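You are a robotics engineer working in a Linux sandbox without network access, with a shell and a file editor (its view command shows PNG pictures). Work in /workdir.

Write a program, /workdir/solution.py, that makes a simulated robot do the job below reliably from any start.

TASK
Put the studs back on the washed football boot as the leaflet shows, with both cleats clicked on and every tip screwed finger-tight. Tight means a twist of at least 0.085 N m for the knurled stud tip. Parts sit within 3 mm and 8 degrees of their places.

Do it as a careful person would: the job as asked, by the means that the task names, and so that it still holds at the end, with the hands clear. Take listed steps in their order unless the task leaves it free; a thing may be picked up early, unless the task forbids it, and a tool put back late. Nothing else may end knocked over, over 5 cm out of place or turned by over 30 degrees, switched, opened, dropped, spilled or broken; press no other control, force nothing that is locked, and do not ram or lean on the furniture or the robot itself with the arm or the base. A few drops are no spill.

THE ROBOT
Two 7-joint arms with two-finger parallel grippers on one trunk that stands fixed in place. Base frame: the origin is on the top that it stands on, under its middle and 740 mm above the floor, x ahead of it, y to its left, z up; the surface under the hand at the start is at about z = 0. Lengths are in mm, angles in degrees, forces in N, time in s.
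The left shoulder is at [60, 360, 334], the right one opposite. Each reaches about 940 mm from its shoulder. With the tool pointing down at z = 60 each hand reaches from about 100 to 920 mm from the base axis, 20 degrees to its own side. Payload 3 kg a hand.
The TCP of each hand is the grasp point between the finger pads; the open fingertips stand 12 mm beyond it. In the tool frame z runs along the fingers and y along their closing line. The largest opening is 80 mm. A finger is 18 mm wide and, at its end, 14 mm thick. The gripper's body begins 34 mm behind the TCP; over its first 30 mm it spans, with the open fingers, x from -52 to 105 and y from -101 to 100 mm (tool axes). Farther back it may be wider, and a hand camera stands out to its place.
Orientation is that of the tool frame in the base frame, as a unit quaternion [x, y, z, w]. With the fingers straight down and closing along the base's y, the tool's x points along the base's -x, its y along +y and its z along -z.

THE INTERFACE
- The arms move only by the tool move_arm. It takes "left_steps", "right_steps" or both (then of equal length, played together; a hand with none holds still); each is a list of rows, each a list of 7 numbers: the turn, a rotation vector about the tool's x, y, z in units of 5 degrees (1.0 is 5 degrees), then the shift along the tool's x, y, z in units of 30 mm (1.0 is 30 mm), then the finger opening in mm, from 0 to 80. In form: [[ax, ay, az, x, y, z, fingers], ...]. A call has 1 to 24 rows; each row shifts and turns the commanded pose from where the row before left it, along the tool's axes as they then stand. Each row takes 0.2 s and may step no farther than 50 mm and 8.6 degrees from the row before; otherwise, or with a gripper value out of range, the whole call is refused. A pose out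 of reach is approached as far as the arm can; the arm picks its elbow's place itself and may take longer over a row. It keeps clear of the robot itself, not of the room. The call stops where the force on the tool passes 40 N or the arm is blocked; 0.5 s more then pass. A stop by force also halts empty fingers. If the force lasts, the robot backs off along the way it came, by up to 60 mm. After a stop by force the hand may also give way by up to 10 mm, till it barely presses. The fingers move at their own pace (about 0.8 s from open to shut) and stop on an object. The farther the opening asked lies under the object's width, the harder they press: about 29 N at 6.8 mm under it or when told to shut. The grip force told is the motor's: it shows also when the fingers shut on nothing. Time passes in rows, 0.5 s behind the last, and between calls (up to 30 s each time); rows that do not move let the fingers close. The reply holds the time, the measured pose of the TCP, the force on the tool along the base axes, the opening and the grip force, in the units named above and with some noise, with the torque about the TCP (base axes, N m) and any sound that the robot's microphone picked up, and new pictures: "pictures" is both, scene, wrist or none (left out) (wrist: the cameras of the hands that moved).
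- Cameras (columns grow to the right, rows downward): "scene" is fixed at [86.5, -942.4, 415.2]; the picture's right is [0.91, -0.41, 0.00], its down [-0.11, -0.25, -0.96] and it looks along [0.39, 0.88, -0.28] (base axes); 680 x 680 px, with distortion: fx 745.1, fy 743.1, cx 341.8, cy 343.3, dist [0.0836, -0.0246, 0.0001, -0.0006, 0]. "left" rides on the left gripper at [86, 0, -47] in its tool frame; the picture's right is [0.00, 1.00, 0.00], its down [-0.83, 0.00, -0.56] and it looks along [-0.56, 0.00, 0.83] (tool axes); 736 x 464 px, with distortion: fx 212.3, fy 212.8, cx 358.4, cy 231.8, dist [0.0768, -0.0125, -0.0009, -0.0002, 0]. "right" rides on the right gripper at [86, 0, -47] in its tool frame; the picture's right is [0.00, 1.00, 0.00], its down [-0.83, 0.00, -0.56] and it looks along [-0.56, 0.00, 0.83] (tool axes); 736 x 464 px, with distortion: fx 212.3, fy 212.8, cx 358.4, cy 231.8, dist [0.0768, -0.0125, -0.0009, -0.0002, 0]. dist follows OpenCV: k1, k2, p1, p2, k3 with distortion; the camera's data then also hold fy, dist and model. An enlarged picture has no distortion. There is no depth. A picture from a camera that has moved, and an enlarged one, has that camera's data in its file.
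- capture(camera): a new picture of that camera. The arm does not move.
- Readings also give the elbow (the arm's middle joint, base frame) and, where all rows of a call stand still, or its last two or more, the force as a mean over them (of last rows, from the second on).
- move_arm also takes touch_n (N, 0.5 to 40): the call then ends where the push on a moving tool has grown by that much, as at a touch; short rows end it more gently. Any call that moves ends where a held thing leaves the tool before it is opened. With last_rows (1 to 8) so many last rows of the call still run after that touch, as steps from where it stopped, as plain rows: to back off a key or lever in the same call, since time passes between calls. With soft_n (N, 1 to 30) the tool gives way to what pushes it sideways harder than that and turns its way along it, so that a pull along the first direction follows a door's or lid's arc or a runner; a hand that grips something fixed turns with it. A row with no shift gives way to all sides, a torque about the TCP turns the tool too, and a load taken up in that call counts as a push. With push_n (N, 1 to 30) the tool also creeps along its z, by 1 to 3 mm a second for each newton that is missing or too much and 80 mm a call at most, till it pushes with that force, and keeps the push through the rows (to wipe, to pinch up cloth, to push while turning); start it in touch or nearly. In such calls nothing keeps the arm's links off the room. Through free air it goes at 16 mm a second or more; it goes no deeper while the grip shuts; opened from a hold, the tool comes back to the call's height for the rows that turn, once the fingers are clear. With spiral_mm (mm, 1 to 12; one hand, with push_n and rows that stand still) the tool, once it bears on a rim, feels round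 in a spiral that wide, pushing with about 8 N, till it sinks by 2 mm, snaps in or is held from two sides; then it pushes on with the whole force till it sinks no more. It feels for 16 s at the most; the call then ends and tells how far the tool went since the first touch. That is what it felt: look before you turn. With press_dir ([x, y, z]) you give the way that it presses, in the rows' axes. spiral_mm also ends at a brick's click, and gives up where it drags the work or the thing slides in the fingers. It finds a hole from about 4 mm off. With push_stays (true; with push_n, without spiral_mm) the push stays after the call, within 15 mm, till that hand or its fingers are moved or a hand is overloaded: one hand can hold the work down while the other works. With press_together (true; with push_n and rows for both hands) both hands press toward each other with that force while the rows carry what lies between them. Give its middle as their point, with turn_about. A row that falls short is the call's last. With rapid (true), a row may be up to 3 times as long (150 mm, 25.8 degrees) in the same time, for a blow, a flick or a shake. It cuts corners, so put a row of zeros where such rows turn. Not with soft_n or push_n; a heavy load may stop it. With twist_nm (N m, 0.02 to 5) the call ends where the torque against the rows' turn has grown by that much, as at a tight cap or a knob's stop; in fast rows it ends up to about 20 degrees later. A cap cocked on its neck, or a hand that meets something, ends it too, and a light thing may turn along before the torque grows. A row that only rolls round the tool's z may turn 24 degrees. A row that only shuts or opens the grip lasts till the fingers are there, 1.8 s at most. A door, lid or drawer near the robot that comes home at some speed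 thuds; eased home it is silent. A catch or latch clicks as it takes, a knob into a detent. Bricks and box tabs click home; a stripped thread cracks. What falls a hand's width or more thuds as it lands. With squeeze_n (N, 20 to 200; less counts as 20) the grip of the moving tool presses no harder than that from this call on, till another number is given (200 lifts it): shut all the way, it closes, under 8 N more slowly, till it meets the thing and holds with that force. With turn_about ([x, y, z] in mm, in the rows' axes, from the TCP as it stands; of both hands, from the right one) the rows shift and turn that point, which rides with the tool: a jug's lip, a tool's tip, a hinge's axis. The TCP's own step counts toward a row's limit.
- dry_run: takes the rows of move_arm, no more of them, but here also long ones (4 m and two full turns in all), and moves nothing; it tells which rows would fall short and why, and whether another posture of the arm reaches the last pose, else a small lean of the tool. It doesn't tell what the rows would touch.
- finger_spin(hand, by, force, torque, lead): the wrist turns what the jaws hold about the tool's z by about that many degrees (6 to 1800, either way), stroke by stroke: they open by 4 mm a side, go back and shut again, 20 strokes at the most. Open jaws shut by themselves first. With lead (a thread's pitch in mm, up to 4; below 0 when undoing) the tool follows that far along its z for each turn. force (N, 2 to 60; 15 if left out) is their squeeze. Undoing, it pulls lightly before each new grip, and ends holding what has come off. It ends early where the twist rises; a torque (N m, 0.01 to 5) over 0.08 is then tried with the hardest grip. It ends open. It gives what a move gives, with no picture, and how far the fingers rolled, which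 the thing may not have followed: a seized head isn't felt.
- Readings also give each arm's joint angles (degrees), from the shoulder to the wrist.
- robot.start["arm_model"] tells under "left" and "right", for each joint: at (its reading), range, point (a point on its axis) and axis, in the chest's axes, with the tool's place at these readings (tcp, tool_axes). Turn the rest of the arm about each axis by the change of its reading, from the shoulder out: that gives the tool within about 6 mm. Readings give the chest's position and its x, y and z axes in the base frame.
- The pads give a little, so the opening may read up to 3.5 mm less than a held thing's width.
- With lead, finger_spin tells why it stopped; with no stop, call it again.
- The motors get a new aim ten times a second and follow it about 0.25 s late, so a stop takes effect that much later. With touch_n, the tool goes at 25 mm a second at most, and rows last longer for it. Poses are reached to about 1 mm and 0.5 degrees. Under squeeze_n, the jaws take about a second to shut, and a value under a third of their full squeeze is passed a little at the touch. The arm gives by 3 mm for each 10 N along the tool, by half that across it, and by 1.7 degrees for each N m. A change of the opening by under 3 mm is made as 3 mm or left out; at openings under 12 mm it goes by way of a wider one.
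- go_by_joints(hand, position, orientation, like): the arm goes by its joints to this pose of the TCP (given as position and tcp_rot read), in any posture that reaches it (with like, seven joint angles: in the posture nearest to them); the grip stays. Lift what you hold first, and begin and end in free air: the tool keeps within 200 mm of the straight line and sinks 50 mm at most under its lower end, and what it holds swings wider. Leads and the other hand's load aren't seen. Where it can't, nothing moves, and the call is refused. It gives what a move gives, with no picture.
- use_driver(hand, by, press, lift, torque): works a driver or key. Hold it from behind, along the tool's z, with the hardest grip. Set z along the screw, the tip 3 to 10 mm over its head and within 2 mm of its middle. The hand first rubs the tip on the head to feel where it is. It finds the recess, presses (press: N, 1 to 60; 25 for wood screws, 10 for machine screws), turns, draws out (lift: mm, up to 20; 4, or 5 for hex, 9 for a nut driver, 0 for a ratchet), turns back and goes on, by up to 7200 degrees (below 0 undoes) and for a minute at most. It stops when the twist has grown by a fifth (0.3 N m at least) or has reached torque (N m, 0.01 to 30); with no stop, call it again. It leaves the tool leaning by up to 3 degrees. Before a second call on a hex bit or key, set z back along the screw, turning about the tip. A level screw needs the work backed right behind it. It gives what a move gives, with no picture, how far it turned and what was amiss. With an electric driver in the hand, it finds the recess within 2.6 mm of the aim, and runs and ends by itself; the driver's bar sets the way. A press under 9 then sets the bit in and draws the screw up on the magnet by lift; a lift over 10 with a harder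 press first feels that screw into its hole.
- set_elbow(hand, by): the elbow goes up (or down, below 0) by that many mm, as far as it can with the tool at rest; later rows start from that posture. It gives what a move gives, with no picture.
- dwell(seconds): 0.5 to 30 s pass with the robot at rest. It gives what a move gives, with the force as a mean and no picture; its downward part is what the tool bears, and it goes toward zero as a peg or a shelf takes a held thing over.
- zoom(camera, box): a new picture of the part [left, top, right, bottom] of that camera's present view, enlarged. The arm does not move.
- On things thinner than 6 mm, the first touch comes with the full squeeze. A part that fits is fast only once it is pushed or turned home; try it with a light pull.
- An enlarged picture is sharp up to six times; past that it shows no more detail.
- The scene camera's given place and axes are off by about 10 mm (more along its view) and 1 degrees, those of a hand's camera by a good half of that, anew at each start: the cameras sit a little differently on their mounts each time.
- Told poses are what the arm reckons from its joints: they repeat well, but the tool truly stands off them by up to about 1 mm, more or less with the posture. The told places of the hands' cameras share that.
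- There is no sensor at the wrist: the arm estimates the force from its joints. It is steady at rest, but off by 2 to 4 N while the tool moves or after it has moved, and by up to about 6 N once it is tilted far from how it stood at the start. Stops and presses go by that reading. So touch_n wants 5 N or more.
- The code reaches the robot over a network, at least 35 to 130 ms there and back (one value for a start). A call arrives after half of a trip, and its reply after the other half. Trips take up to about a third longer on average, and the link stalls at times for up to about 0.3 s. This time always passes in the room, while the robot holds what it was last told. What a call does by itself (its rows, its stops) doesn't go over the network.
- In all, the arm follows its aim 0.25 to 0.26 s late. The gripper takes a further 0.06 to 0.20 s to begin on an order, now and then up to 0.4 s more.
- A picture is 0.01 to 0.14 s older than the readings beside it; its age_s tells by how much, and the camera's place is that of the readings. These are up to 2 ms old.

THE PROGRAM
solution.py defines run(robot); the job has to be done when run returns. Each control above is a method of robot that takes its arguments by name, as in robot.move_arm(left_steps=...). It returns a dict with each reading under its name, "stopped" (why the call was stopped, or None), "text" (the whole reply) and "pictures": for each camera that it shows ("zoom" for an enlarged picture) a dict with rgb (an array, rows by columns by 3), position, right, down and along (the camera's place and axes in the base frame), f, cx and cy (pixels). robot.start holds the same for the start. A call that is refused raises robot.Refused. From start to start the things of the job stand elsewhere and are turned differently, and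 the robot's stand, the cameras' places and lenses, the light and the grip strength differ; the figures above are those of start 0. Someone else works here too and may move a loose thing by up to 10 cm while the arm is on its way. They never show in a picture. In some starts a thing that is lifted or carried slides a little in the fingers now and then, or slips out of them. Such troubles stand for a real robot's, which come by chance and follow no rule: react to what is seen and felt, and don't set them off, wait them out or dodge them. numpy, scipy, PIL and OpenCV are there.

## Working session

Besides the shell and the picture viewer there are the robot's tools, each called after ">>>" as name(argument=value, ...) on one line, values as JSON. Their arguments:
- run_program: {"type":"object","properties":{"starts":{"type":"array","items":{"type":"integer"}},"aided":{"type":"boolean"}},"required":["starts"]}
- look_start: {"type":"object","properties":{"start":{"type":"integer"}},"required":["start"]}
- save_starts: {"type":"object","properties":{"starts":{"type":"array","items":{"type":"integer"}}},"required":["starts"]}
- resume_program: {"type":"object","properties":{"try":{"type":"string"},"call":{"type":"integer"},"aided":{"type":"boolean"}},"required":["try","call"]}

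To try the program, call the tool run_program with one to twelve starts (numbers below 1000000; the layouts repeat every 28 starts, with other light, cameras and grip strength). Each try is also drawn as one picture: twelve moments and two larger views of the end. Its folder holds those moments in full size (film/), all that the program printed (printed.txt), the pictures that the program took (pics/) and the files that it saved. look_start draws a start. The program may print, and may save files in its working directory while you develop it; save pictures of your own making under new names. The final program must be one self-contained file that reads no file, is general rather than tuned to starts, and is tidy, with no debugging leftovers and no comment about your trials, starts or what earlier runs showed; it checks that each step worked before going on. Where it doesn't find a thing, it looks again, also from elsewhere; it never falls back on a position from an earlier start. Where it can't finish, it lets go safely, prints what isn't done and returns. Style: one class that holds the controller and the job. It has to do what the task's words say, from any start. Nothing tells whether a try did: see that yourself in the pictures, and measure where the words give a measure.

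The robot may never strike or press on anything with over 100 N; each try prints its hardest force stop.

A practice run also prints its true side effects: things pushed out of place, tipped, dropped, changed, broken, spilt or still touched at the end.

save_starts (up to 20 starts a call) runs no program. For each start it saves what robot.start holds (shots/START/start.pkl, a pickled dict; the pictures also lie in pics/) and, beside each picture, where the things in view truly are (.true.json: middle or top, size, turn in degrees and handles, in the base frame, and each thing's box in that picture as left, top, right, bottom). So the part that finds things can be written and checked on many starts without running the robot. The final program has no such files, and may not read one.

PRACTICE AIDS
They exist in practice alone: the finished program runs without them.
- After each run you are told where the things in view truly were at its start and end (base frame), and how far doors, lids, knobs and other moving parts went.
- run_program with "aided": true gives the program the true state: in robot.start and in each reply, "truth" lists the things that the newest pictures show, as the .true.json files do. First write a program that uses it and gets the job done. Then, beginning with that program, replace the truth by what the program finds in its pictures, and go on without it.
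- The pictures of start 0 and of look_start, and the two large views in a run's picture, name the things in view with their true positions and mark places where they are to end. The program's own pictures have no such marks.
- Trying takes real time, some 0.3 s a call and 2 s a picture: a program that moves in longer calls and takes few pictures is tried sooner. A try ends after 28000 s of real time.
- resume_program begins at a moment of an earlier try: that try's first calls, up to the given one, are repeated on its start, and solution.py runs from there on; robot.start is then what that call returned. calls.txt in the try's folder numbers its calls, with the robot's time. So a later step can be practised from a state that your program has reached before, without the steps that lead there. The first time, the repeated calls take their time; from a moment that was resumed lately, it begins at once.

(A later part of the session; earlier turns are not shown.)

```bash
cd /workdir && sed -n 520,960p job.py
```

```text
        return [joints for start, end, count in zip(nodes, nodes[1:], counts)
                for joints in np.linspace(start, end, count + 1)[1:]]

    def travel(self, hand, goal):
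        """Takes the arm to a posture, and plans anew if it strays from its route."""
        legs = self.legs(hand, goal)
        for _ in range(40):
            joints = legs.pop(0)
            _, _, tcp, axes = self.links(hand, np.linspace(self.joints(hand), joints, 25)[1:])
            try:
                self.call("go_by_joints", hand=hand, position=tcp[-1].tolist(), like=joints.tolist(),
                          orientation=Rotation.from_matrix(axes[6][-1]).as_quat().tolist())
            except self.robot.Refused:
                self.sweep(hand, zip(tcp, axes[6]))
            if self.state["stopped"] or np.linalg.norm(self.pose(hand)[0] - tcp[-1]) > 10:
                break
            if not legs:
                return
            if abs(self.joints(hand) - joints).max() > 8:
                legs = self.legs(hand, goal)
        raise Trouble(f"the {hand} arm was held up on its way")

    def sweep(self, hand, poses, **options):
        """Moves the tool through the poses, from where it is measured to be."""
        here, now = self.pose(hand)
        rows = []
        for place, axes in poses:
            spin = Rotation.from_matrix(now.T @ axes).as_rotvec(degrees=True)
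            rows.append([*spin / 5, *now.T @ (place - here) / 30, self.opening[hand]])
            here, now = place, axes
        if self.call("move_arm", **{f"{hand}_steps": np.array(rows).tolist()}, **options)["stopped"] and not options:
            raise Trouble(f"the {hand} hand met something")

    def glide(self, hand, place, axes=None, step=30.0, **options):
        """Moves the tool in a straight line."""
        here, now = self.pose(hand)
        spin = Rotation.from_matrix(now.T @ (now if axes is None else axes)).as_rotvec(degrees=True)
        count = int(np.clip(np.ceil(max(np.linalg.norm(place - here) / step, np.linalg.norm(spin) / 6)), 1, 24))
        self.sweep(hand, [(here + share * (place - here),
                           now @ Rotation.from_rotvec(share * spin, degrees=True).as_matrix())
                          for share in np.arange(1, count + 1) / count], **options)

    def fingers(self, hand, opening, **options):
        """Opens or shuts the fingers and tells the opening that they reach."""
        self.opening[hand] = float(opening)
        self.call("move_arm", **{f"{hand}_steps": [[0.0] * 6 + [float(opening)]] * 2}, **options)
        return self.state[f"{hand}_width"]

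    def best_posture(self, hand, place, axes, clearance=15.0):
        """The easiest posture for a pose that keeps its distance, with its strain, or None."""
        options = self.postures(hand, place, axes)
        if len(options):
            options = options[np.argsort(self.strain(hand, options))][::max(1, len(options) // 40)]
            gaps = self.arm_clearance(hand, options, self.parked(self.other(hand), place))
            costs = np.where(gaps > clearance, self.strain(hand, options) + np.clip(1 - gaps / 50, 0, 1), np.inf)
            if np.isfinite(costs.min()):
                return options[costs.argmin()], costs.min()
        return None

    def parked(self, hand, work):
        """The posture of an idle arm: it leans back, and turns its narrow side to work that is near its base."""
        x, y = (work - self.shoulder[hand])[:2]
        heading = np.clip(MIRROR[hand][0] * np.degrees(np.arctan2(y, x)), -35, 90) if np.hypot(x, y) < 330 else 0
        return np.r_[heading, PARKED[1:6], np.clip(self.joints(hand)[6], -120, 60)]

    def park(self, hand, work):
        """Takes an arm out of the way of the other arm's work at a place; the other makes room first if need be."""
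        goal = self.parked(hand, work)
        if abs(self.joints(hand) - goal)[:6].max() > 6:
            if self.free_air(hand, goal)[0, -1] < 12:
                self.make_room(self.other(hand))
            self.travel(hand, goal)

    def make_room(self, hand):
        """Takes an arm away from the other one: up if its hand is empty, else low over its own side of the table."""
        goal = self.parked(hand, AFAR)
        if self.held[hand]:
            options = np.vstack([self.postures(hand, REFUGES[hand], self.attitude(yaw)) for yaw in range(0, 360, 30)])
            costs = self.strain(hand, options) + np.linalg.norm(options - self.joints(hand), axis=1) / 100
            goal = options[costs.argmin()]
        self.travel(hand, goal)

    # ------------------------------------------------------------------ cameras

    def lens_in_tool(self, hand):
        """A hand camera's data, with its told place and axes in the tool frame."""
        picture = self.state["pictures"][hand]
        place, axes = self.pose(hand)
        return {**picture, "hand": hand, "position": (picture["position"] - place) @ axes,
                **{key: picture[key] @ axes for key in ("right", "down", "along")}}

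    def lens_at(self, hand, place, axes):
        """A hand camera's data for a pose of the tool."""
        lens = self.lens[hand]
        return {**lens, "position": place + axes @ lens["position"],
                **{key: axes @ lens[key] for key in ("right", "down", "along")}}

    def viewpoint(self, picture, mount=None):
        """Where a picture was truly taken from: its told place and axes, corrected by the mount's error."""
        mount = self.mount[picture["hand"]] if mount is None else mount
        axes = np.array([picture["right"], picture["down"], picture["along"]]).T
        return picture["position"] + axes @ mount[:3], axes @ Rotation.from_rotvec(mount[3:], degrees=True).as_matrix()

    def project(self, picture, points, mount=None):
        """Pixels of points; those behind the camera or far outside its view come out far off the picture."""
        place, axes = self.viewpoint(picture, mount)
        seen = (points - place) @ axes
        flat = seen[..., :2] / np.maximum(seen[..., 2:], 1e-3)
        if "dist" in picture:
            k1, k2, p1, p2 = picture["dist"][:4]
            square = np.minimum((flat ** 2).sum(-1, keepdims=True), 4.5)
            stretch = 1 + k1 * square + k2 * square ** 2 + 2 * np.clip(flat, -2, 2) @ [[p2], [p1]]
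            flat = flat * stretch + square * [p2, p1]
        pixels = flat * [picture["f"], picture.get("fy", picture["f"])] + [picture["cx"], picture["cy"]]
        return np.clip(pixels, -9e3, 9e3)

    @staticmethod
    def within(picture, pixels, border=0):
        return ((pixels >= border) & (pixels <= np.subtract(picture["rgb"].shape[1::-1], 1 + border))).all(-1)

    def photograph(self, hand, box=None):
        """A picture of a hand's camera, or of a box in its view, without the camera's colour cast."""
        reply = self.robot.capture(camera=hand) if box is None else self.robot.zoom(camera=hand, box=box)
        picture, = reply["pictures"].values()
        return {**picture, "rgb": picture["rgb"] / self.tint[hand], "hand": hand, "opening": self.opening[hand],
                "arms": {h: self.joints(h) for h in HANDS}}

    def zoom(self, hand, points, margin):
        """An enlarged picture that shows the points with a margin around them."""
        lens = self.lens_at(hand, *self.pose(hand))
        corners = np.reshape(points, (-1, 1, 3)) + margin * np.vstack([np.eye(3), -np.eye(3)])
        pixels = self.project(lens, corners.reshape(-1, 3))
        full = np.array(lens["rgb"].shape[1::-1], float)
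        size = full * np.clip((np.ptp(pixels, axis=0) / full).max(), 1 / 6, 1)
        corner = np.clip((pixels.min(0) + pixels.max(0) - size) / 2, 0, full - size)
        return self.photograph(hand, np.r_[corner, corner + size].astype(int).tolist())

    def in_sight(self, picture, points):
        """Which points lie in the picture and are hidden neither by the room nor by the arms."""
        shown = self.within(picture, self.project(picture, points), 16)
        ends = points[shown]
        sight = self.viewpoint(picture)[0] - ends
        rays = ends[:, None] + sight[:, None] * np.linspace(0, 0.9, 45)[:, None] ** 1.5
        lens = self.lens[picture["hand"]]
        in_tool = -sight @ self.viewpoint(picture)[1] @ [lens["right"], lens["down"], lens["along"]]
        gaps = [self.room_distance(rays).min(1), self.seat_distance(rays).min(1),
                *(self.base_distance(h, rays).min(1) for h in HANDS),
                np.where(abs(in_tool[:, 1]) < -in_tool[:, 0] * (picture["opening"] / 2 + 26) / 77,
                         in_tool[:, 2] + 0.85 * in_tool[:, 0], 1)]
        for hand, joints in picture["arms"].items():
            balls, radii = (self.arm_balls if hand == picture["hand"] else self.all_balls)(hand, joints)
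            offsets = balls - ends[:, None]
            shares = np.clip(np.einsum("nki,ni->nk", offsets, sight) / (sight ** 2).sum(1, keepdims=True), 0, 0.9)
            gaps.append((np.linalg.norm(offsets - shares[..., None] * sight[:, None], axis=-1) - radii).min(1))
        shown[shown] = np.minimum.reduce(gaps) > 0
        return shown

    def sight_map(self, picture, grid):
        """Which points of a fine grid are in sight."""
        coarse = self.in_sight(picture, grid[3::6, 3::6]).astype(np.uint8)
        return cv2.resize(coarse, grid.shape[1::-1], interpolation=cv2.INTER_NEAREST) > 0

    @staticmethod
    def level_grid(middle, half, pitch):
        """A level grid of points about a middle; its rows run along y and its columns along x."""
        xs, ys = (np.arange(-round(h / pitch), round(h / pitch) + 1) * pitch for h in np.broadcast_to(half, 2))
        return np.stack([*np.meshgrid(xs, ys), np.zeros((len(ys), len(xs)))], axis=-1) + middle

    def sample(self, picture, grid, image=None):
        """The picture's colours, or the values of an image made from it, at a grid of points."""
        image = (picture["rgb"] if image is None else image).astype(np.float32)
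        pixels = self.project(picture, grid).astype(np.float32)
        return cv2.remap(image, pixels, None, cv2.INTER_LINEAR, borderMode=cv2.BORDER_REPLICATE)

    def can_see(self, eye, target, margin):
        """Whether the line of sight to a part passes everything else by a margin."""
        sight = np.linspace(target + 2 * UP, eye, 40)[1:]
        return min(self.room_distance(sight).min(), self.low_distance(sight, target).min()) > margin

    def look_at(self, hand, target, distances, attitudes, raised=0.0):
        """Takes the easiest posture, if any, in which the target shows so many degrees over the picture's middle."""
        self.park(self.other(hand), target)
        lens, found = self.lens[hand], []
        sight = self.turn(1, raised) @ lens["along"]
        for distance, (yaw, tilt) in itertools.product(distances, attitudes):
            axes = self.attitude(yaw, tilt)
            posture = self.best_posture(hand, target - axes @ (lens["position"] + distance * sight), axes)
            if posture and self.free_air(hand, posture[0]).min() > 15:
                found.append(posture)
        if found:
            self.travel(hand, min(found, key=itemgetter(1))[0])
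            self.call("dwell", seconds=0.5)
        return bool(found)

    def look_down(self, hand, target, heights):
        """Brings a hand's camera about straight over the target, and tells whether it could."""
        return self.look_at(hand, target, heights, itertools.product((0, 180, -25, 25, 155, 205), (14, 22)), raised=15)

    def handiest(self, spot):
        """The hands, first the one whose shoulder is at the easier distance from a spot."""
        return sorted(self.sole, key=lambda hand: abs(np.linalg.norm((spot - self.shoulder[hand])[:2]) - 480))

    # ------------------------------------------------------------------ the boot and the leaflet

    @staticmethod
    def greenness(rgb):
        red, green, blue = np.moveaxis(rgb.astype(np.float32), -1, 0)
        return (green - np.maximum(red, blue)) / (green + 12)

    @staticmethod
    def likeness(image, pattern):
        """Normalised correlation with an image of values from 0 to 1. A faint weave makes blank areas score 0."""
        weave = 0.02 * (np.indices(image.shape).sum(0) % 2)
        return cv2.matchTemplate(np.float32(image + weave), np.float32(pattern), cv2.TM_CCOEFF_NORMED)

    def spot_boot(self, picture):
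        """The boot's (x, y, yaw) from the green patch of its sole and the brass on it, or None."""
        def brass(pose):
            windows = [self.sample(picture, self.level_grid(bush, 8, 1.0)) for bush in self.placed(BUSHES, pose)]
            return sum((window[..., 0] / (window[..., 1] + 1)).max() for window in windows)

        grid = self.level_grid([400, 0, SOLE], (400, 700), 2.0)
        green = (self.greenness(self.sample(picture, grid)) > 0.12).astype(np.uint8)
        count, labels = cv2.connectedComponents(cv2.morphologyEx(green, cv2.MORPH_OPEN, np.ones((3, 3))))
        for points in (grid[labels == label][:, :2] for label in range(1, count)):
            (x, y), size, turned = cv2.minAreaRect(points.astype(np.float32))
            if 230 < max(size) < 280 and 75 < min(size) < 112 and 4 * len(points) > 0.6 * size[0] * size[1]:
                yaw = (turned + 90 * (size[0] < size[1])) % 180 - 90
                return np.array(max((x, y, yaw), (x, y, yaw + 180), key=brass))
        return None

    def spot_leaflet(self, picture):
        """The leaflet's (x, y, yaw) from the pattern of its green drawings, or None."""
        green = np.clip((self.greenness(picture["rgb"]) - 0.03) / 0.09, 0, 1)
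        slant = np.array([[0, 1, 0], [np.cos(LEAFLET_LEAN), 0, np.sin(LEAFLET_LEAN)], [0, 0, 0]])
        pose, quality = np.array([490.0, -100, 0]), 0.0
        for pitch, ahead, aside, swing in ((8, 200, 480, 24), (3, 15, 24, 4)):
            face = self.level_grid([0, 120, 0], (216, 120), pitch)[..., None, :2]
            pattern = np.linalg.norm((face - DRAWINGS[:, :2]) / DRAWINGS[:, 2:], axis=-1).min(-1) < 1
            strip = self.level_grid([0, 120, 0], (216 + aside, 120), pitch) @ slant
            found = []
            swings = np.arange(-swing, swing + 1, pitch / 3)
            for shift in itertools.product(range(-ahead, ahead + 1, pitch), [0], swings):
                seen = self.sample(picture, self.placed(strip, pose + shift), green)
                match = self.likeness(seen, pattern)[0]
                foot = self.placed(np.array([0, pitch * match.argmax() - aside, 0]), pose + shift)
                found.append((match.max(), *foot[:2], pose[2] + shift[2]))
            quality, *pose = max(found)
            pose = np.array(pose)
        return pose if quality > 0.48 else None

    def get_bearings(self, hand):
        """Finds the camera's colour cast, the boot and the leaflet from high above; then calibrates the camera."""
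        for x, y in ((310, -40), (380, -180), (450, -320), (330, 140), (250, -100)):
            if not self.look_down(hand, np.array([x, y, 0.0]), (480, 520)):
                continue
            picture = self.photograph(hand)
            table = self.level_grid([280, 0, 5], (180, 450), 8)
            grey = np.median(self.sample(picture, table)[self.in_sight(picture, table)], axis=0)
            self.tint[hand] *= grey / grey.mean()
            picture["rgb"] /= grey / grey.mean()
            boot = self.spot_boot(picture)
            if self.leaflet is None:
                self.leaflet = self.spot_leaflet(picture)
            if boot is not None and self.leaflet is not None:
                self.boot = boot
                self.calibrate(hand)
                self.boot = self.sole[hand][:3].copy()
                leaflet = self.spot_leaflet(picture)
                self.leaflet = self.leaflet if leaflet is None else leaflet
                return
        raise Trouble(f"the {hand} camera does not find the boot and the leaflet")

    def find_boot_again(self):
        """Looks from high above where the boot stands now."""
        self.adrift = False
        for hand, (x, y) in itertools.product(HANDS, ((0, 0), (80, -60), (80, 60))):
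            if self.look_down(hand, np.r_[self.boot[:2] + (x, y), 0], (480, 520)):
                boot = self.spot_boot(self.photograph(hand))
                if boot is not None:
                    shift = np.r_[(boot - self.boot)[:2], (boot - self.boot + 90)[2] % 180 - 90]
                    for sole in [self.boot, *self.sole.values()]:
                        sole[:3] += shift * (np.linalg.norm(shift * [1, 1, 1.5]) > 5)
                    return
        raise Trouble("the boot is not to be found")

    def bush_ring(self, picture, near, reach, collared=False):
        """Where a bush's brass ring shows in the level plane through near, with the match's quality.

        Inside a collar the ring's outer edge takes on the collar's colour, so there its hole is matched.
        """
        pitch = 0.15
        red, green, _ = np.moveaxis(self.sample(picture, self.level_grid(near, reach + 6.9, pitch)), -1, 0)
        brass = np.clip(((red - green) / (red + green + 10) - 0.01) / 0.08, 0, 1)
        radius = np.linalg.norm(self.level_grid([0, 0, 0], 6.9, pitch), axis=-1)
        if collared:
            ring, hole = np.interp(radius, [2.3, 2.8, 3.5, 4.2], [0, 1, 1, 0]), np.interp(radius, [2.1, 2.6], [1, 0])
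            match = cv2.matchTemplate(brass, np.float32(ring / ring.sum() - hole / hole.sum()), cv2.TM_CCORR)
        else:
            match = self.likeness(brass, np.interp(radius, [2.8, 3.1, 4.8, 5.1], [0, 1, 1, 0]))
        row, column = np.add(np.unravel_index(match[1:-1, 1:-1].argmax(), np.subtract(match.shape, 2)), 1)
        peak = [index + 0.5 * (a - c) / min(a - 2 * b + c, -1e-6) for index, (a, b, c) in
                ((column, match[row, column - 1:column + 2]), (row, match[row - 1:row + 2, column]))]
        return near + np.r_[(np.array(peak) - (len(match) - 1) / 2) * pitch, 0], match[row, column]

    def on_sole(self, hand, points, sole=None):
        """Points of the boot's frame as this arm reckons them."""
        sole = self.sole[hand] if sole is None else sole
        return self.placed(points, sole) + sole[3] * UP

    def calibrate(self, hand):
        """Looks at the bushes from several sides to find both the sole's pose and the camera's mount."""
        self.sole[hand] = np.r_[self.boot, 0.0]
        middle = self.on_sole(hand, BUSHES.mean(0))
        heading = np.degrees(np.arctan2(*(middle - self.shoulder[hand])[1::-1]))
        sightings, views = [], 0
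        for distance, swing, tilt in ((0, 0, 0), (150, -70, 25), (150, 0, 0), (150, 80, 35), (330, 160, 20),
                                      (150, 160, 5), (150, 110, -10), (150, 30, 40)):
            yaws = heading + MIRROR[hand][0] * (swing + np.array([-15, 0, 15]))
            attitudes = itertools.product(yaws, (tilt - 8, tilt, tilt + 8))
            if distance and not self.look_at(hand, middle, distance + np.array([0, 30, 65]), attitudes):
                continue
            before = len(sightings)
            for group in (BUSHES[:2], BUSHES[2:]):
                picture = self.zoom(hand, self.on_sole(hand, group), 20)
                for bush in group:
                    ring, quality = self.bush_ring(picture, self.on_sole(hand, bush), 14 if views < 4 else 5)
                    if quality > 0.55:
                        sightings.append((picture, bush, self.project(picture, ring), views))
            if len(sightings) >= before + 3:
                views += 1
                error = self.adjust(hand, sightings)
                if views >= 5 and error < 0.2:
                    return
            else:
                del sightings[before:]
        if views < 4 or error > 0.4:
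            del self.sole[hand]
            raise Trouble(f"the {hand} camera does not make out the bushes")

    def adjust(self, hand, sightings):
        """Fits the mount and the sole's pose to sighted bushes and tells the usual miss in mm."""
        views = sightings[-1][3] + 1

        def misses(values):
            mount, sole, wobble = values[:6], values[6:10], values[10:].reshape(views, 3)
            seen = [(self.project(picture, self.on_sole(hand, bush, sole) + wobble[view], mount) - pixel)
                    * 170 / picture["f"] for picture, bush, pixel, view in sightings]
            return np.r_[np.ravel(seen) / 0.07, wobble.ravel() / 0.25, mount / [8, 8, 8, 1, 1, 1], sole[3] / 0.8]

        first = np.r_[self.mount[hand], self.sole[hand], np.zeros(3 * views)]
        fit = least_squares(misses, first, loss="soft_l1", f_scale=2)
        self.mount[hand], self.sole[hand] = fit.x[:6], fit.x[6:10]
        return 0.07 * np.median(abs(fit.fun[:2 * len(sightings)]))

    # ------------------------------------------------------------------ outlines of the turned parts

    def outline(self, picture, part, jaws=None):
        """Points (from its middle) and tangents of the edges that a part shows; jaws or a slab may hide some."""
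        profile, middle, axis = SHAPES[part["kind"]]["profile"], part["at"], part["axis"]
        eye = self.viewpoint(picture)[0] - middle
        toward = self.unit(eye - (eye @ axis) * axis + 1e-6 * np.cross(axis, [0.6, 0.8, 0]))
        frame = np.array([toward, np.cross(axis, toward), axis])
        eye = frame @ eye
        points, tangents = [], []
        for radius, level in profile[profile[:, 0] > 0]:
            angles = np.linspace(0, 2 * np.pi, int(7 * radius), endpoint=False)
            points.append(np.c_[radius * np.cos(angles), radius * np.sin(angles), np.full(len(angles), level)])
            tangents.append(np.c_[-np.sin(angles), np.cos(angles), 0 * angles])
        for (r0, h0), (r1, h1) in zip(profile, profile[1:]):
            cosine = (r0 + (r1 - r0) * (eye[2] - h0) / (h1 - h0)) / max(eye[0], 1e-6) if h1 > h0 else 2
            for sine in np.sqrt(1 - cosine ** 2) * np.array([1, -1]) if abs(cosine) < 1 else ():
                ends = np.array([[r0 * cosine, r0 * sine, h0], [r1 * cosine, r1 * sine, h1]])
                points.append(np.linspace(*ends, int((h1 - h0) / 0.9) + 2)[1:-1])
                tangents.append(np.tile(self.unit(ends[1] - ends[0]), (len(points[-1]), 1)))
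        points, tangents = np.vstack(points), np.vstack(tangents)
        sight = points[:, None] + self.unit(eye - points)[:, None] * np.arange(0.4, 20, 0.5)[:, None]
        cells = np.clip(np.stack([sight[..., 2] + 10, np.hypot(sight[..., 0], sight[..., 1])]) * 20, 0, 399).astype(int)
        section = cv2.fillPoly(np.zeros((400, 400), np.uint8), [np.round((profile + [0, 10]) * 20).astype(np.int32)], 1)
        hidden = cv2.erode(section, np.ones((5, 5)))[cells[0], cells[1]].any(1)
        if jaws is not None:
            place, axes, opening = jaws
            x, y, z = np.moveaxis((sight @ frame + middle - place) @ axes, -1, 0)
            hidden |= ((abs(x) < 10) & (z < FINGERTIP + 0.7) & (abs(abs(y) - opening / 2 - 7) < 7.9)).any(1)
        elif self.slab_distance(middle) < 25:
            hidden |= (self.slab_distance(sight[:, 2::4] @ frame + middle) < -0.3).any(1)
        return points[~hidden] @ frame, tangents[~hidden] @ frame

    def ribs(self, picture, part):
        """Points (from its middle) and tangents of the knurl that a tip shows in an enlarged picture."""
        axis = part["axis"]
        side = np.cross(axis, self.unit(self.viewpoint(picture)[0] - part["at"]))
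        count = int(90 * np.linalg.norm(side)) * (part["kind"] == "tip")
        angles, side = np.linspace(-1.2, 1.2, count), self.unit(side)
        spiral = np.c_[6.85 * np.cos(angles), 6.85 * np.sin(angles), np.arange(count) * 0.382 % 1 * 6 - 1.5]
        points = spiral @ [np.cross(side, axis), side, axis]
        points = points[self.slab_distance(points + part["at"] + 9 * np.cross(side, axis)) > 0]
        return points, np.tile(axis, (len(points), 1))

    def edges_in(self, picture, points, tangents):
        """Pixels and normals of edge points."""
        pixels, ahead = self.project(picture, np.array([points, points + 0.1 * tangents]))
        return pixels, self.unit(ahead - pixels)[:, ::-1] * [1, -1]

    def scale_at(self, picture, point):
        """Pixels to the millimetre at a point."""
        place, axes = self.viewpoint(picture)
        return picture["f"] / max((point - place) @ axes[:, 2], 1.0)

    def cut_out(self, picture, point, radius, scale):
        """The part of an enlarged picture around a point, at no more than so many pixels to the millimetre."""
        factor = min(1.0, scale / self.scale_at(picture, point))
        rgb = cv2.resize(picture["rgb"], None, fx=factor, fy=factor, interpolation=cv2.INTER_AREA)
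        half = int(1.3 * radius * factor * self.scale_at(picture, point)) + 1
        left, top = np.round(factor * self.project(picture, point)) - half
        rgb = cv2.warpAffine(rgb, np.array([[1, 0, -left], [0, 1, -top]]), (2 * half, 2 * half),
                             borderMode=cv2.BORDER_REPLICATE)
        return {**picture, "rgb": rgb, "f": picture["f"] * factor,
                "cx": (picture["cx"] + 0.5) * factor - 0.5 - left, "cy": (picture["cy"] + 0.5) * factor - 0.5 - top}

    @staticmethod
    def slopes(rgb, blur):
        """Colour gradients across and down a picture, as shares of the brightness."""
        smooth = np.log(cv2.GaussianBlur(rgb.astype(np.float32), (0, 0), blur) + 20)
        return [cv2.Sobel(smooth, cv2.CV_32F, dx, 1 - dx) * blur / 8 for dx in (1, 0)]

    @staticmethod
    def edge_strength(across, down, normals):
        """From 0 to 1, how well gradients bear out edges with these normals."""
        with_normal = np.linalg.norm(across * normals[..., :1] + down * normals[..., 1:], axis=-1)
        with_edge = np.linalg.norm(across * normals[..., 1:] - down * normals[..., :1], axis=-1)
        clear = np.maximum(with_normal - with_edge, 0)
        return clear / (clear + 0.04)

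    def borne_out(self, picture, slopes, points, tangents):
        """From 0 to 1, how well a picture's gradients bear out each of these edge points."""
        pixels, normals = self.edges_in(picture, points, tangents)
        across, down = (cv2.remap(slope, np.float32([pixels]), None, cv2.INTER_LINEAR)[0] for slope in slopes)
        return self.edge_strength(across, down, normals)

    def all_round(self, picture, slopes, part):
```

```bash
cd /workdir && sed -n 960,1400p job.py
```

```text
    def all_round(self, picture, slopes, part):
        """From 0 to 1, how well a part's outline shows in its weaker directions, given the picture's contrast."""
        points, tangents = self.outline(picture, part)
        if len(points) < 10:
            return 0.0
        gain = 0.08 / np.clip(np.percentile(np.linalg.norm(np.concatenate(slopes, axis=-1), axis=-1), 90), 0.016, 0.08)
        strengths = self.borne_out(picture, gain * np.array(slopes), points + part["at"], tangents)
        normals = self.edges_in(picture, points + part["at"], tangents)[1]
        sectors = np.degrees(np.arctan2(normals[:, 1], normals[:, 0])) % 180 // 30
        return np.sort([strengths[sectors == sector].mean() for sector in np.unique(sectors)])[:3].mean()

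    def stands_alone(self, picture, slopes, part):
        """Whether a part lies on the bare table and shows edges where nothing around it does."""
        steepness = np.linalg.norm(np.concatenate(slopes, axis=-1), axis=-1)
        offsets = np.stack(np.indices(steepness.shape)[::-1], axis=-1) - self.project(picture, part["at"])
        radius = np.linalg.norm(offsets, axis=-1) / self.scale_at(picture, part["at"])
        within, around = steepness[radius < 9], steepness[abs(radius - 19) < 5]
        return not self.ground(part["at"]) and np.percentile(within, 75) > 1.5 * np.percentile(around, 97)

    def search(self, picture, guesses, reach, jaws=None, plane=np.eye(3)[:2], ribbed=False):
        """Each guess moved, within reach in a plane, to where its outline fits best; the best comes first."""
        shifts = self.level_grid([0, 0, 0], reach, 0.35).reshape(-1, 3)[:, :2]
        shifts = shifts[np.linalg.norm(shifts, axis=1) <= reach] @ plane
        picture = self.cut_out(picture, guesses[0]["at"], reach + 16, 3.5)
        across, down = self.slopes(picture["rgb"], 1.1)
        maps = [self.edge_strength(across, down, np.array([np.cos(a), np.sin(a)])) for a in np.arange(12) * np.pi / 12]
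        border = 20
        maps = np.pad(np.array(maps, np.float32), [(0, 0), (border, border), (border, border)])
        moved = self.project(picture, guesses[0]["at"] + shifts) - self.project(picture, guesses[0]["at"])
        span = int(abs(moved).max()) + 2
        columns, rows = np.round(moved).astype(int).T + span
        found = []
        for guess in guesses:
            edges = [self.outline(picture, guess, jaws), *[self.ribs(picture, guess)] * ribbed]
            points, tangents = map(np.vstack, zip(*edges))
            pixels, normals = self.edges_in(picture, points + guess["at"], tangents)
            total = np.zeros((2 * span + 1, 2 * span + 1), np.float32)
            bins = np.round(np.arctan2(normals[:, 1], normals[:, 0]) * 12 / np.pi).astype(int) % 12
            for (column, row), facing in zip(np.round(pixels).astype(int) + border - span, bins):
                window = maps[facing, max(row, 0):row + len(total), max(column, 0):column + len(total)]
                if window.shape == total.shape:
                    total += window
            score = total[rows, columns] / max(len(pixels), 20)
            found.append({**guess, "at": guess["at"] + shifts[score.argmax()], "fit": score.max()})
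        return sorted(found, key=lambda part: -part["fit"])

    def refine(self, picture, part, play, hinge=None, jaws=None):
        """The part's pose fitted finely; play holds its likely shifts as rows, and it may turn about the hinge."""
        freedoms = 3 + (hinge is not None)
        values, sizes = np.zeros(freedoms), np.linalg.norm(play, axis=1)

        def posed(values):
            spin = Rotation.from_rotvec(np.zeros(3) if hinge is None else hinge * values[3] * 8, degrees=True)
            return part["at"] + values[:3] @ self.unit(play), spin.as_matrix()

        def fit(values):
            middle, spin = posed(values)
            return self.borne_out(picture, slopes, middle + points @ spin.T, tangents @ spin.T).mean()

        for blur in (0.3, 0.15):
            middle, spin = posed(values)
            moved = {**part, "at": middle, "axis": spin @ part["axis"]}
            points, tangents = np.array(self.outline(picture, moved, jaws)) @ spin
            if len(points) < 10:
                return {**part, "fit": 0.0}
            slopes = self.slopes(picture["rgb"], max(0.9, blur * self.scale_at(picture, middle)))
            simplex = np.vstack([values, values + 1.5 * blur * np.eye(freedoms)])
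            values = minimize(lambda v: 0.01 * ((v[:3] / sizes) ** 2).sum() - fit(v), values, method="Nelder-Mead",
                              options={"initial_simplex": simplex, "xatol": 0.02, "fatol": 1e-3}).x
        middle, spin = posed(values)
        return {**part, "at": middle, "axis": spin @ part["axis"], "fit": fit(values)}

    # ------------------------------------------------------------------ the survey of the table

    def table_grid(self, level, pitch):
        return self.level_grid([self.boot[0] / 2 + 210, self.boot[1], level], (self.boot[0] / 2 + 190, 590), pitch)

    @staticmethod
    def hues(rgb):
        """Masks of the blue, the orange and the colourless pixels, and how brown each pixel is."""
        red, green, blue = np.moveaxis(np.log(rgb + 6), -1, 0)
        return {"cleat": blue - red > 0.55, "orange": red - green > 0.5, "grey": abs(red - blue) < 0.25,
                "brown": np.clip(np.minimum(red - blue, 5 * (red - green)), 0, 0.6)}

    def tiles(self, spot):
        """Enlarged pictures of the table around a spot, by whichever hand can look down on it."""
        for hand in self.handiest(spot):
            if self.look_down(hand, spot, (400, 440)):
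                return [self.photograph(hand, [left, top, left + 250, top + 157])
                        for top in (24, 165) for left in (121, 355)]
        return []

    def find_boards(self, pictures):
        """Notes the poses of the boards that show in full. Glare makes wood pale, so several shades are tried.

        A part of the peg board can pass for the block, so the peg board's place is taken first.
        """
        grid = self.table_grid(0, 1.0)
        sights = [self.sight_map(picture, grid + 15 * UP) for picture in pictures]
        known, self.boards = self.boards, {}
        for name, (length, width, height) in BOARDS.items():
            brown = sum(shown * np.minimum(*(self.hues(self.sample(picture, grid + level * UP))["brown"]
                                             for level in (0, height)))
                        for picture, shown in zip(pictures, sights))
            poses = [known[name]] if name in known else []
            for shade in (0.14, 0.4, 0.2, 0.3) if pictures else ():
                wood = cv2.morphologyEx((brown > shade * sum(sights)).astype(np.uint8), cv2.MORPH_OPEN, np.ones((5, 5)))
                for contour in cv2.findContours(wood, cv2.RETR_EXTERNAL, cv2.CHAIN_APPROX_NONE)[0]:
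                    middle, size, turned = cv2.minAreaRect(contour)
                    if (abs(max(size) - length) < 10 and abs(min(size) - width) < 10
                            and cv2.contourArea(contour) > 0.7 * length * width):
                        poses.append(np.r_[grid[0, 0, :2] + middle, turned + 90 * (size[0] < size[1])])
            self.boards |= {name: pose for pose in poses
                            if all(np.linalg.norm((pose - other)[:2]) > 90 for other in self.boards.values())}

    def ground(self, point):
        """The level that a part at this place stands on: the sole, a pin's shoulder, a slab or the table."""
        if point[2] > 100:
            return DECK
        if (np.linalg.norm((self.pins() - point)[:, :2], axis=1) < 13).any():
            return PINS[0, 2]
        for pose, size in self.slabs():
            if (abs(self.local(point, pose)[:2]) < np.divide(size[:2], 2)).all():
                return size[2]
        return 0.0

    def round_spots(self, picture, grid):
        """Places on a grid where the picture has edges all around, as a small part has, each with its roundness."""
        pitch = np.linalg.norm(grid[0, 1] - grid[0, 0])
        shown = self.sight_map(picture, grid)
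        if not shown.any():
            return []
        left, top, width, height = cv2.boundingRect(shown.astype(np.uint8))
        window = np.s_[max(top - 15, 0):top + height + 15, max(left - 15, 0):left + width + 15]
        grid, shown = grid[window], shown[window]
        across, down = self.slopes(self.sample(picture, grid), 1.5)
        sides = []
        for normal in np.exp(2j * np.pi * np.arange(12) / 12):
            spoke = np.zeros((27, 27), np.uint8)
            for step in np.arange(4.5, 10, 0.4) * normal / pitch:
                spoke[13 + round(step.imag), 13 + round(step.real)] = 1
            strength = self.edge_strength(across, down, np.array([normal.real, normal.imag]))
            sides.append(cv2.dilate(strength, spoke, borderValue=0))
        roundness = cv2.GaussianBlur(np.sort(sides, axis=0)[1:7].mean(0), (0, 0), 2)
        peaks = shown & (roundness > 0.47) & (roundness == cv2.dilate(roundness, np.ones((21, 21))))
        return zip(grid[peaks], roundness[peaks])

    def stances(self, kind, spot, step):
        """The ways in which a part can rest at a spot, the upright one first."""
        axes = [self.turn(2, heading) @ self.turn(1, tilt) @ UP for tilt in SHAPES[kind]["tilts"]
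                for heading in (range(0, 360, step) if tilt % 180 else [0])]
        return [self.resting(kind, spot, axis) for axis in axes]

    def resting(self, kind, spot, axis):
        """A part with this axis that rests on the ground at a spot."""
        part = {"kind": kind, "at": np.r_[spot[:2], 0.0], "axis": axis}
        return {**part, "at": part["at"] + (self.ground(spot) - self.underside(part)) * UP}

    @staticmethod
    def underside(part):
        """The height of a part's lowest point."""
        radius, level = SHAPES[part["kind"]]["profile"].T
        upright = part["axis"][2]
        return part["at"][2] + (level * upright - radius * np.sqrt(max(1 - upright ** 2, 0))).min()

    @staticmethod
    def tilt_of(part):
        return int(round(np.degrees(np.arccos(np.clip(part["axis"][2], -1, 1)))))

    def kinds_at(self, picture, spot):
        """The kinds of part that the colours around a spot allow."""
        masks = self.hues(self.sample(picture, self.level_grid(spot, 8, 0.6)))
        shares = {name: mask.mean() for name, mask in masks.items()}
        grey = ["white"] if self.ground(spot) == PINS[0, 2] else ["tip", "white"]
        return [kind for kind in ("cleat", "orange") if shares[kind] > 0.15] or grey * int(shares["grey"] > 0.2)

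    def is_fixture(self, spot):
        """Whether what shows at a spot is a seat, a bolt of the stand or a part of the robot."""
        own = self.local(spot, self.boot)
        return cdist([own], SEATS + 3 * UP).min() < 12 or cdist([own], BOLTS).min() < 18 or self.base_room(spot) < 0

    def parts_in(self, picture, grid):
        """The parts that a picture from high above shows on a grid; until seen closely they count as upright."""
        eye = self.viewpoint(picture)[0]
        found = []
        for spot, roundness in self.round_spots(picture, grid):
            if self.is_fixture(spot) or spot[2] > SOLE and self.boot_distance(spot[None] - 20 * UP)[0] > -3:
                continue
            spot = spot + (eye - spot) * (self.ground(spot) + 7 - spot[2]) / (eye[2] - spot[2])
            guesses = [part for kind in self.kinds_at(picture, spot) for part in self.stances(kind, spot, 45)]
            if guesses:
                best = max(self.search(picture, guesses, 10),
                           key=lambda part: part["fit"] - self.tilt_of(part) % 180 / 900 * (part["kind"] != "tip"))
                if best["fit"] > 0.4:
                    found.append({**self.resting(best["kind"], best["at"], UP), "merit": best["fit"] + roundness})
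        return found

    def survey(self, spots):
        """Looks down on table and sole around the spots, lists the boards and parts, and inspects the new parts."""
        pictures = [picture for spot in spots for picture in self.tiles(np.r_[spot[:2], 0])]
        self.find_boards(pictures)
        grids = self.table_grid(12, 0.8), self.placed(self.level_grid([0, 0, DECK + 7], (60, 140), 0.8), self.boot)
        around = 15 * np.array([[1, 1, 0], [1, -1, 0], [-1, 1, 0], [-1, -1, 0]])
        found = [part for part in self.loose
                 if "evidence" in part or not any(self.in_sight(p, part["at"] + around).all() for p in pictures)]
        found += [part for picture in pictures for grid in grids for part in self.parts_in(picture, grid)]
        found.sort(key=lambda part: -part["merit"])
        self.loose = []
        for part in found:
            others = self.loose + self.blanks * int(part["merit"] < LIKELY)
            if all(np.linalg.norm((part["at"] - other["at"]) * [1, 1, 0.25]) > 15 for other in others):
                self.loose.append(part)
        for part in sorted(self.loose, key=lambda part: part["at"][1]):
            if part["merit"] < SURE and (part["merit"] < LIKELY or self.ground(part["at"]) != PINS[0, 2]):
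                self.inspect(part)

    def look_around(self):
        """Looks for parts ever further afield, and also under the boot; it yields after each round."""
        for lookouts in LOOKOUTS:
            yield self.survey(self.boot[:2] + lookouts)
            if lookouts is LOOKOUTS[0]:
                yield [self.inspect(self.resting("tip", nook, UP)) for nook in self.placed(NOOKS, self.boot)]

    def take_stock(self):
        """Looks around till both boards and all the parts are listed."""
        for _ in self.look_around():
            missing = Counter(kind for kind, _ in STEPS) - Counter(part["kind"] for part in self.loose)
            if len(self.boards) == len(BOARDS) and not missing:
                return

    def inspect(self, part):
        """Examines a part from a distance, if a camera can be brought to see it; a likely one may need both cameras."""
        sight = self.lens["left"]["along"]
        attitudes = [attitude for attitude in itertools.product(range(0, 360, 30), (-15, 0, 15))
                     if self.can_see(part["at"] - 200 * self.attitude(*attitude) @ sight, part["at"], 6)]
        for hand in self.handiest(part["at"]):
            if self.look_at(hand, part["at"], (190, 280), attitudes) \
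                    and (self.examine(hand, part) or part.get("merit", 0) < LIKELY):
                return

    def examine(self, hand, listed):
        """Looks closely at a listed part and lists it anew. Tells what it is and how it rests, or None if gone."""
        def credit(part):
            points, tangents = self.ribs(picture, part)
            knurl = self.borne_out(picture, slopes, points + part["at"], tangents) - 0.2 if len(points) else []
            return part["fit"] + np.sum(knurl) / 225 - 0.06 * (part["kind"] == "white")

        picture = self.zoom(hand, listed["at"], 24)
        self.loose = [known for known in self.loose if known is not listed]
        guesses = [guess for kind in self.kinds_at(picture, listed["at"])
                   for guess in self.stances(kind, listed["at"], 12)]
        ranked = self.search(picture, guesses, 12, ribbed=True) if guesses else []
        likeliest = {(guess["kind"], self.tilt_of(guess)): guess for guess in ranked[::-1]}
        picture = self.cut_out(picture, listed["at"], 24, 8)
        slopes = self.slopes(picture["rgb"], max(0.9, 0.2 * self.scale_at(picture, listed["at"])))
        fitted = [self.refine(picture, guess, np.diag([3, 3, 0.1]), UP if self.tilt_of(guess) % 180 else None)
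                  for guess in ranked[1:6] + list(likeliest.values())]
        known = 0.04 * (listed.get("merit") == SURE)
        best = max(fitted, key=lambda part: credit(part) + known * self.alike(part, listed), default=None)
        evidence = best and credit(best) + self.all_round(picture, slopes, best)
        if not best or evidence + 0.25 * self.stands_alone(picture, slopes, best) < 0.76 or self.is_fixture(best["at"]):
            self.blanks.append(listed)
            return None
        if best["kind"] in COLLARS and best["axis"] @ listed["axis"] < -0.5:
            best["axis"] = -best["axis"]
        self.loose = [known for known in self.loose if np.linalg.norm(known["at"] - best["at"]) > 11]
        self.loose.append({**self.resting(best["kind"], best["at"], best["axis"]), "merit": SURE, "evidence": evidence})
        return self.loose[-1]

    @staticmethod
    def alike(first, second):
        """Whether two parts are of one kind and rest the same way."""
        return first["kind"] == second["kind"] and first["axis"] @ second["axis"] > 0.96

    # ------------------------------------------------------------------ ways in and out

    def leeway(self, places, axes, opening, spare):
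        """The hand's least distances, at each place, to the tall things and to the table and the low things."""
        points = self.hand_points(opening) @ axes.T + places[:, None]
        room, bases, seats, low = self.distances(points, spare)
        return np.minimum(room, bases), np.minimum.reduce([seats, low, points[:, :len(self.shell), 2].min(1) - 2])

    @staticmethod
    def crampedness(tall, low):
        return 10 * np.exp(-tall.min() / 4) + 4 * np.exp(-low.min() / 2.5)

    def way_out(self, place, axes, veer=0):
        """Places that lead a little up from a pose, and then back along the tool or veering off that line."""
        return np.vstack([place, place + 8 * UP + np.outer(range(0, 170, 14), self.unit(veer - axes[:, 2]))])

    def way_in(self, place, axes, opening, spare, veer=0):
        """The way between free air and a pose near the table, with its cost, or None.

        The shapes of the tall things are drawn with some spare, which the way may use up.
        """
        places = self.way_out(place, axes, veer)
        for count in (1, len(places)):
            tall, low = self.leeway(places[:count], axes, opening, spare)
            if tall[:5].min() < -4 or low[:5].min() < 0:
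                return None
        free = np.logical_and.accumulate((tall >= min(*tall[:5], 6)) & (low >= min(*low[:5], 3)))
        return {"places": places[free], "axes": axes, "opening": opening, "veer": veer,
                "room": np.minimum(tall, low + 5)[free], "cost": self.crampedness(tall[free], low[free])}

    def reach(self, hand, way):
        """The plan for an arm to come in along a way from the roomiest place on it that it can follow, or None."""
        posture = self.best_posture(hand, way["places"][0], way["axes"], clearance=8)
        if posture is None:
            return None
        chain = self.follow(hand, posture[0], [(place, way["axes"]) for place in way["places"][1:]])
        gaps = self.arm_clearance(hand, chain, self.parked(self.other(hand), way["places"][0]))
        room = np.minimum(np.minimum(way["room"][:len(chain)], gaps), 28)[np.logical_and.accumulate(gaps > 8)]
        if room[4:].max(initial=0) < 9:
            return None
        door = 4 + (room - 0.5 * np.arange(len(room)))[4:].argmax()
        alike = sum(plan["hand"] == hand and np.linalg.norm(plan["places"][0] - way["places"][0]) < 30
                    and self.angle_between(plan["axes"], way["axes"]) < 30 for plan in self.failed)
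        cost = way["cost"] + posture[1] + np.interp(room[door], [9, 14, 28], [3.5, 0.7, 0])
        return {**way, "hand": hand, "places": way["places"][:door + 1], "inmost": chain[0], "door": chain[door],
                "step": 2.5 if way["cost"] > 2 else 30, "cost": cost * (1 + alike / 4) + 2 * alike ** 2}

    def best_plan(self, hand, ways):
        """The cheapest plan along any of the ways, or None."""
        best = None
        for way in sorted(filter(None, ways), key=COST):
            if best and best["cost"] < way["cost"] + 0.3:
                break
            best = min(filter(None, (best, self.reach(hand, way))), key=COST, default=None)
        return best

    def enter(self, plan):
        """Brings the tool in along a plan, till it is a short way from the end."""
        hand, self.underway = plan["hand"], plan
        self.park(self.other(hand), plan["places"][0])
        self.travel(hand, plan["door"])
        self.advance(plan, 4)

    def advance(self, plan, index):
        """Feels its way in to one of a plan's places, the more slowly the tighter the way is."""
        hand = plan["hand"]
        self.inside[hand] = plan
        self.glide(hand, plan["places"][index], plan["axes"], step=min(plan["step"], 5), touch_n=10)
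        if self.state["stopped"]:
            raise Trouble(f"the {hand} hand met something")

    def leave(self, hand):
        """Takes the tool back out into free air."""
        plan = self.inside[hand]
        if plan:
            self.ease(hand)
            place = self.pose(hand)[0]
            if place[2] < plan["places"][1][2]:
                self.glide(hand, place + 9 * UP, step=plan["step"])
            self.inside[hand] = None
            self.glide(hand, plan["places"][-1], step=plan["step"])

    def ease(self, hand):
        """Backs off upward till the tool no longer presses."""
        for _ in range(3):
            push = self.state[f"{hand}_ft_force"][2]
            if push > 5:
                self.glide(hand, self.pose(hand)[0] + 0.33 * push * UP)

    def settle(self, hand, place, axes=None):
        """Moves the tool to a pose in free air, and trims what the joints' friction leaves."""
        for _ in range(4):
            self.glide(hand, place, axes)
            if np.linalg.norm((self.pose(hand)[0] - place)[:2]) < 0.35:
                break

    def descend(self, hand, place, heights):
        """Lowers the tool toward a place till it touches, in steps that each trim what the joints' friction left."""
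        for height in heights:
            self.glide(hand, place + height * UP, step=2, touch_n=9)
            if self.state["stopped"]:
                break

    def feel_down(self, hand, level):
        """Lowers the tool gently to a level or till it touches."""
        self.glide(hand, np.r_[self.pose(hand)[0][:2], level], step=1, touch_n=6)

    # ------------------------------------------------------------------ gripping and regripping

    def in_tool(self, part, place, axes):
        return {**part, "at": (part["at"] - place) @ axes, "axis": part["axis"] @ axes}

    def between_pads(self, part, place, axes):
        """A part in the tool frame, once the pads have centred it and turned it square."""
        held = self.in_tool(part, place, axes)
        square = [1, 0, 1] if abs(held["axis"][1]) < 0.75 else [0, 1, 0]
        return {**held, "at": held["at"] * [1, 0, 1], "axis": self.unit(held["axis"] * square)}

    def in_room(self, held, place, axes):
        return {**held, "at": place + axes @ held["at"], "axis": axes @ held["axis"]}

    @staticmethod
    def lean_of(held):
        """The tilt of the tool at which a held part stands upright."""
        return np.degrees(np.arctan2(held["axis"][0], -held["axis"][2]))

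    @staticmethod
    def pad_depth(axes, opening):
        """How far the open fingers' lowest corner lies under the TCP."""
        corners = np.array([[-9, 0, 10], [-7, 0, FINGERTIP], [7, 0, FINGERTIP], [9, 0, 10]])
        return -(corners @ axes[2]).min() + abs(axes[2, 1]) * (opening / 2 + 14)

    def grip_pose(self, part, grip):
        """The tool's pose and opening for a grip on a part's round body, and how far along the pads the body lies.

        A grip is (yaw, tilt, bank, aside, depth); the last two put the body in the pads' grooves or beside them.
        """
        shape, axes, (aside, depth) = SHAPES[part["kind"]], self.attitude(*grip[:3]), grip[3:]
        opening = shape["width"] + 8 + 8 * abs(part["axis"][:2] @ axes[:2, 1])
        place = part["at"] + shape["grip"] * part["axis"] - aside * axes[:, 0]
        level = self.underside(part) + (1.2 if depth else shape["fingertips"]) + self.pad_depth(axes, opening)
        depth = max((place[2] - level) / axes[2, 2], depth)
        return place - depth * axes[:, 2], axes, opening, depth

    def grip_way(self, part, grip, veer=0):
        """The way in for a grip, if the hand has room and its camera sees the part on the way, else None."""
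        place, axes, opening, depth = self.grip_pose(part, grip)
        way = self.way_in(place, axes, opening, part["at"], veer) if depth < 11.3 else None
        if way is None or not self.can_see(self.lens_at("left", way["places"][4], axes)["position"], part["at"], 1):
            return None
        return {**way, "part": part, "grip": np.array(grip, float), "held": self.between_pads(part, place, axes)}

    def polished(self, part, grip, rounds):
        """A grip that is changed in small random steps to be less cramped, with its cost."""
        low, high = np.array([[grip[0] - 15, -38, -20, -6, 8], [grip[0] + 15, 64, 20, 6, 10.5]])
        best = np.inf, grip
        for step in range(rounds):
            change = self.dice.normal(0, [6, 4, 4, 1.5, 0.7]) * self.dice.uniform() * bool(step)
            grip = np.clip(best[1] + change, low, high)
            place, axes, opening, depth = self.grip_pose(part, grip)
            tall, beside = self.leeway(self.way_out(place, axes)[[0, 1, 3]], axes, opening, part["at"])
            flaws = max(depth - 11, 0) + max(0.3 - beside.min(), 0) + abs(grip[2]) / 25
            cost = self.crampedness(tall, beside) * np.exp(flaws)
            best = min(best, (cost, grip), key=itemgetter(0))
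        return best

    def grips(self, part, tilts, only_roomy=False, anyhow=False):
```

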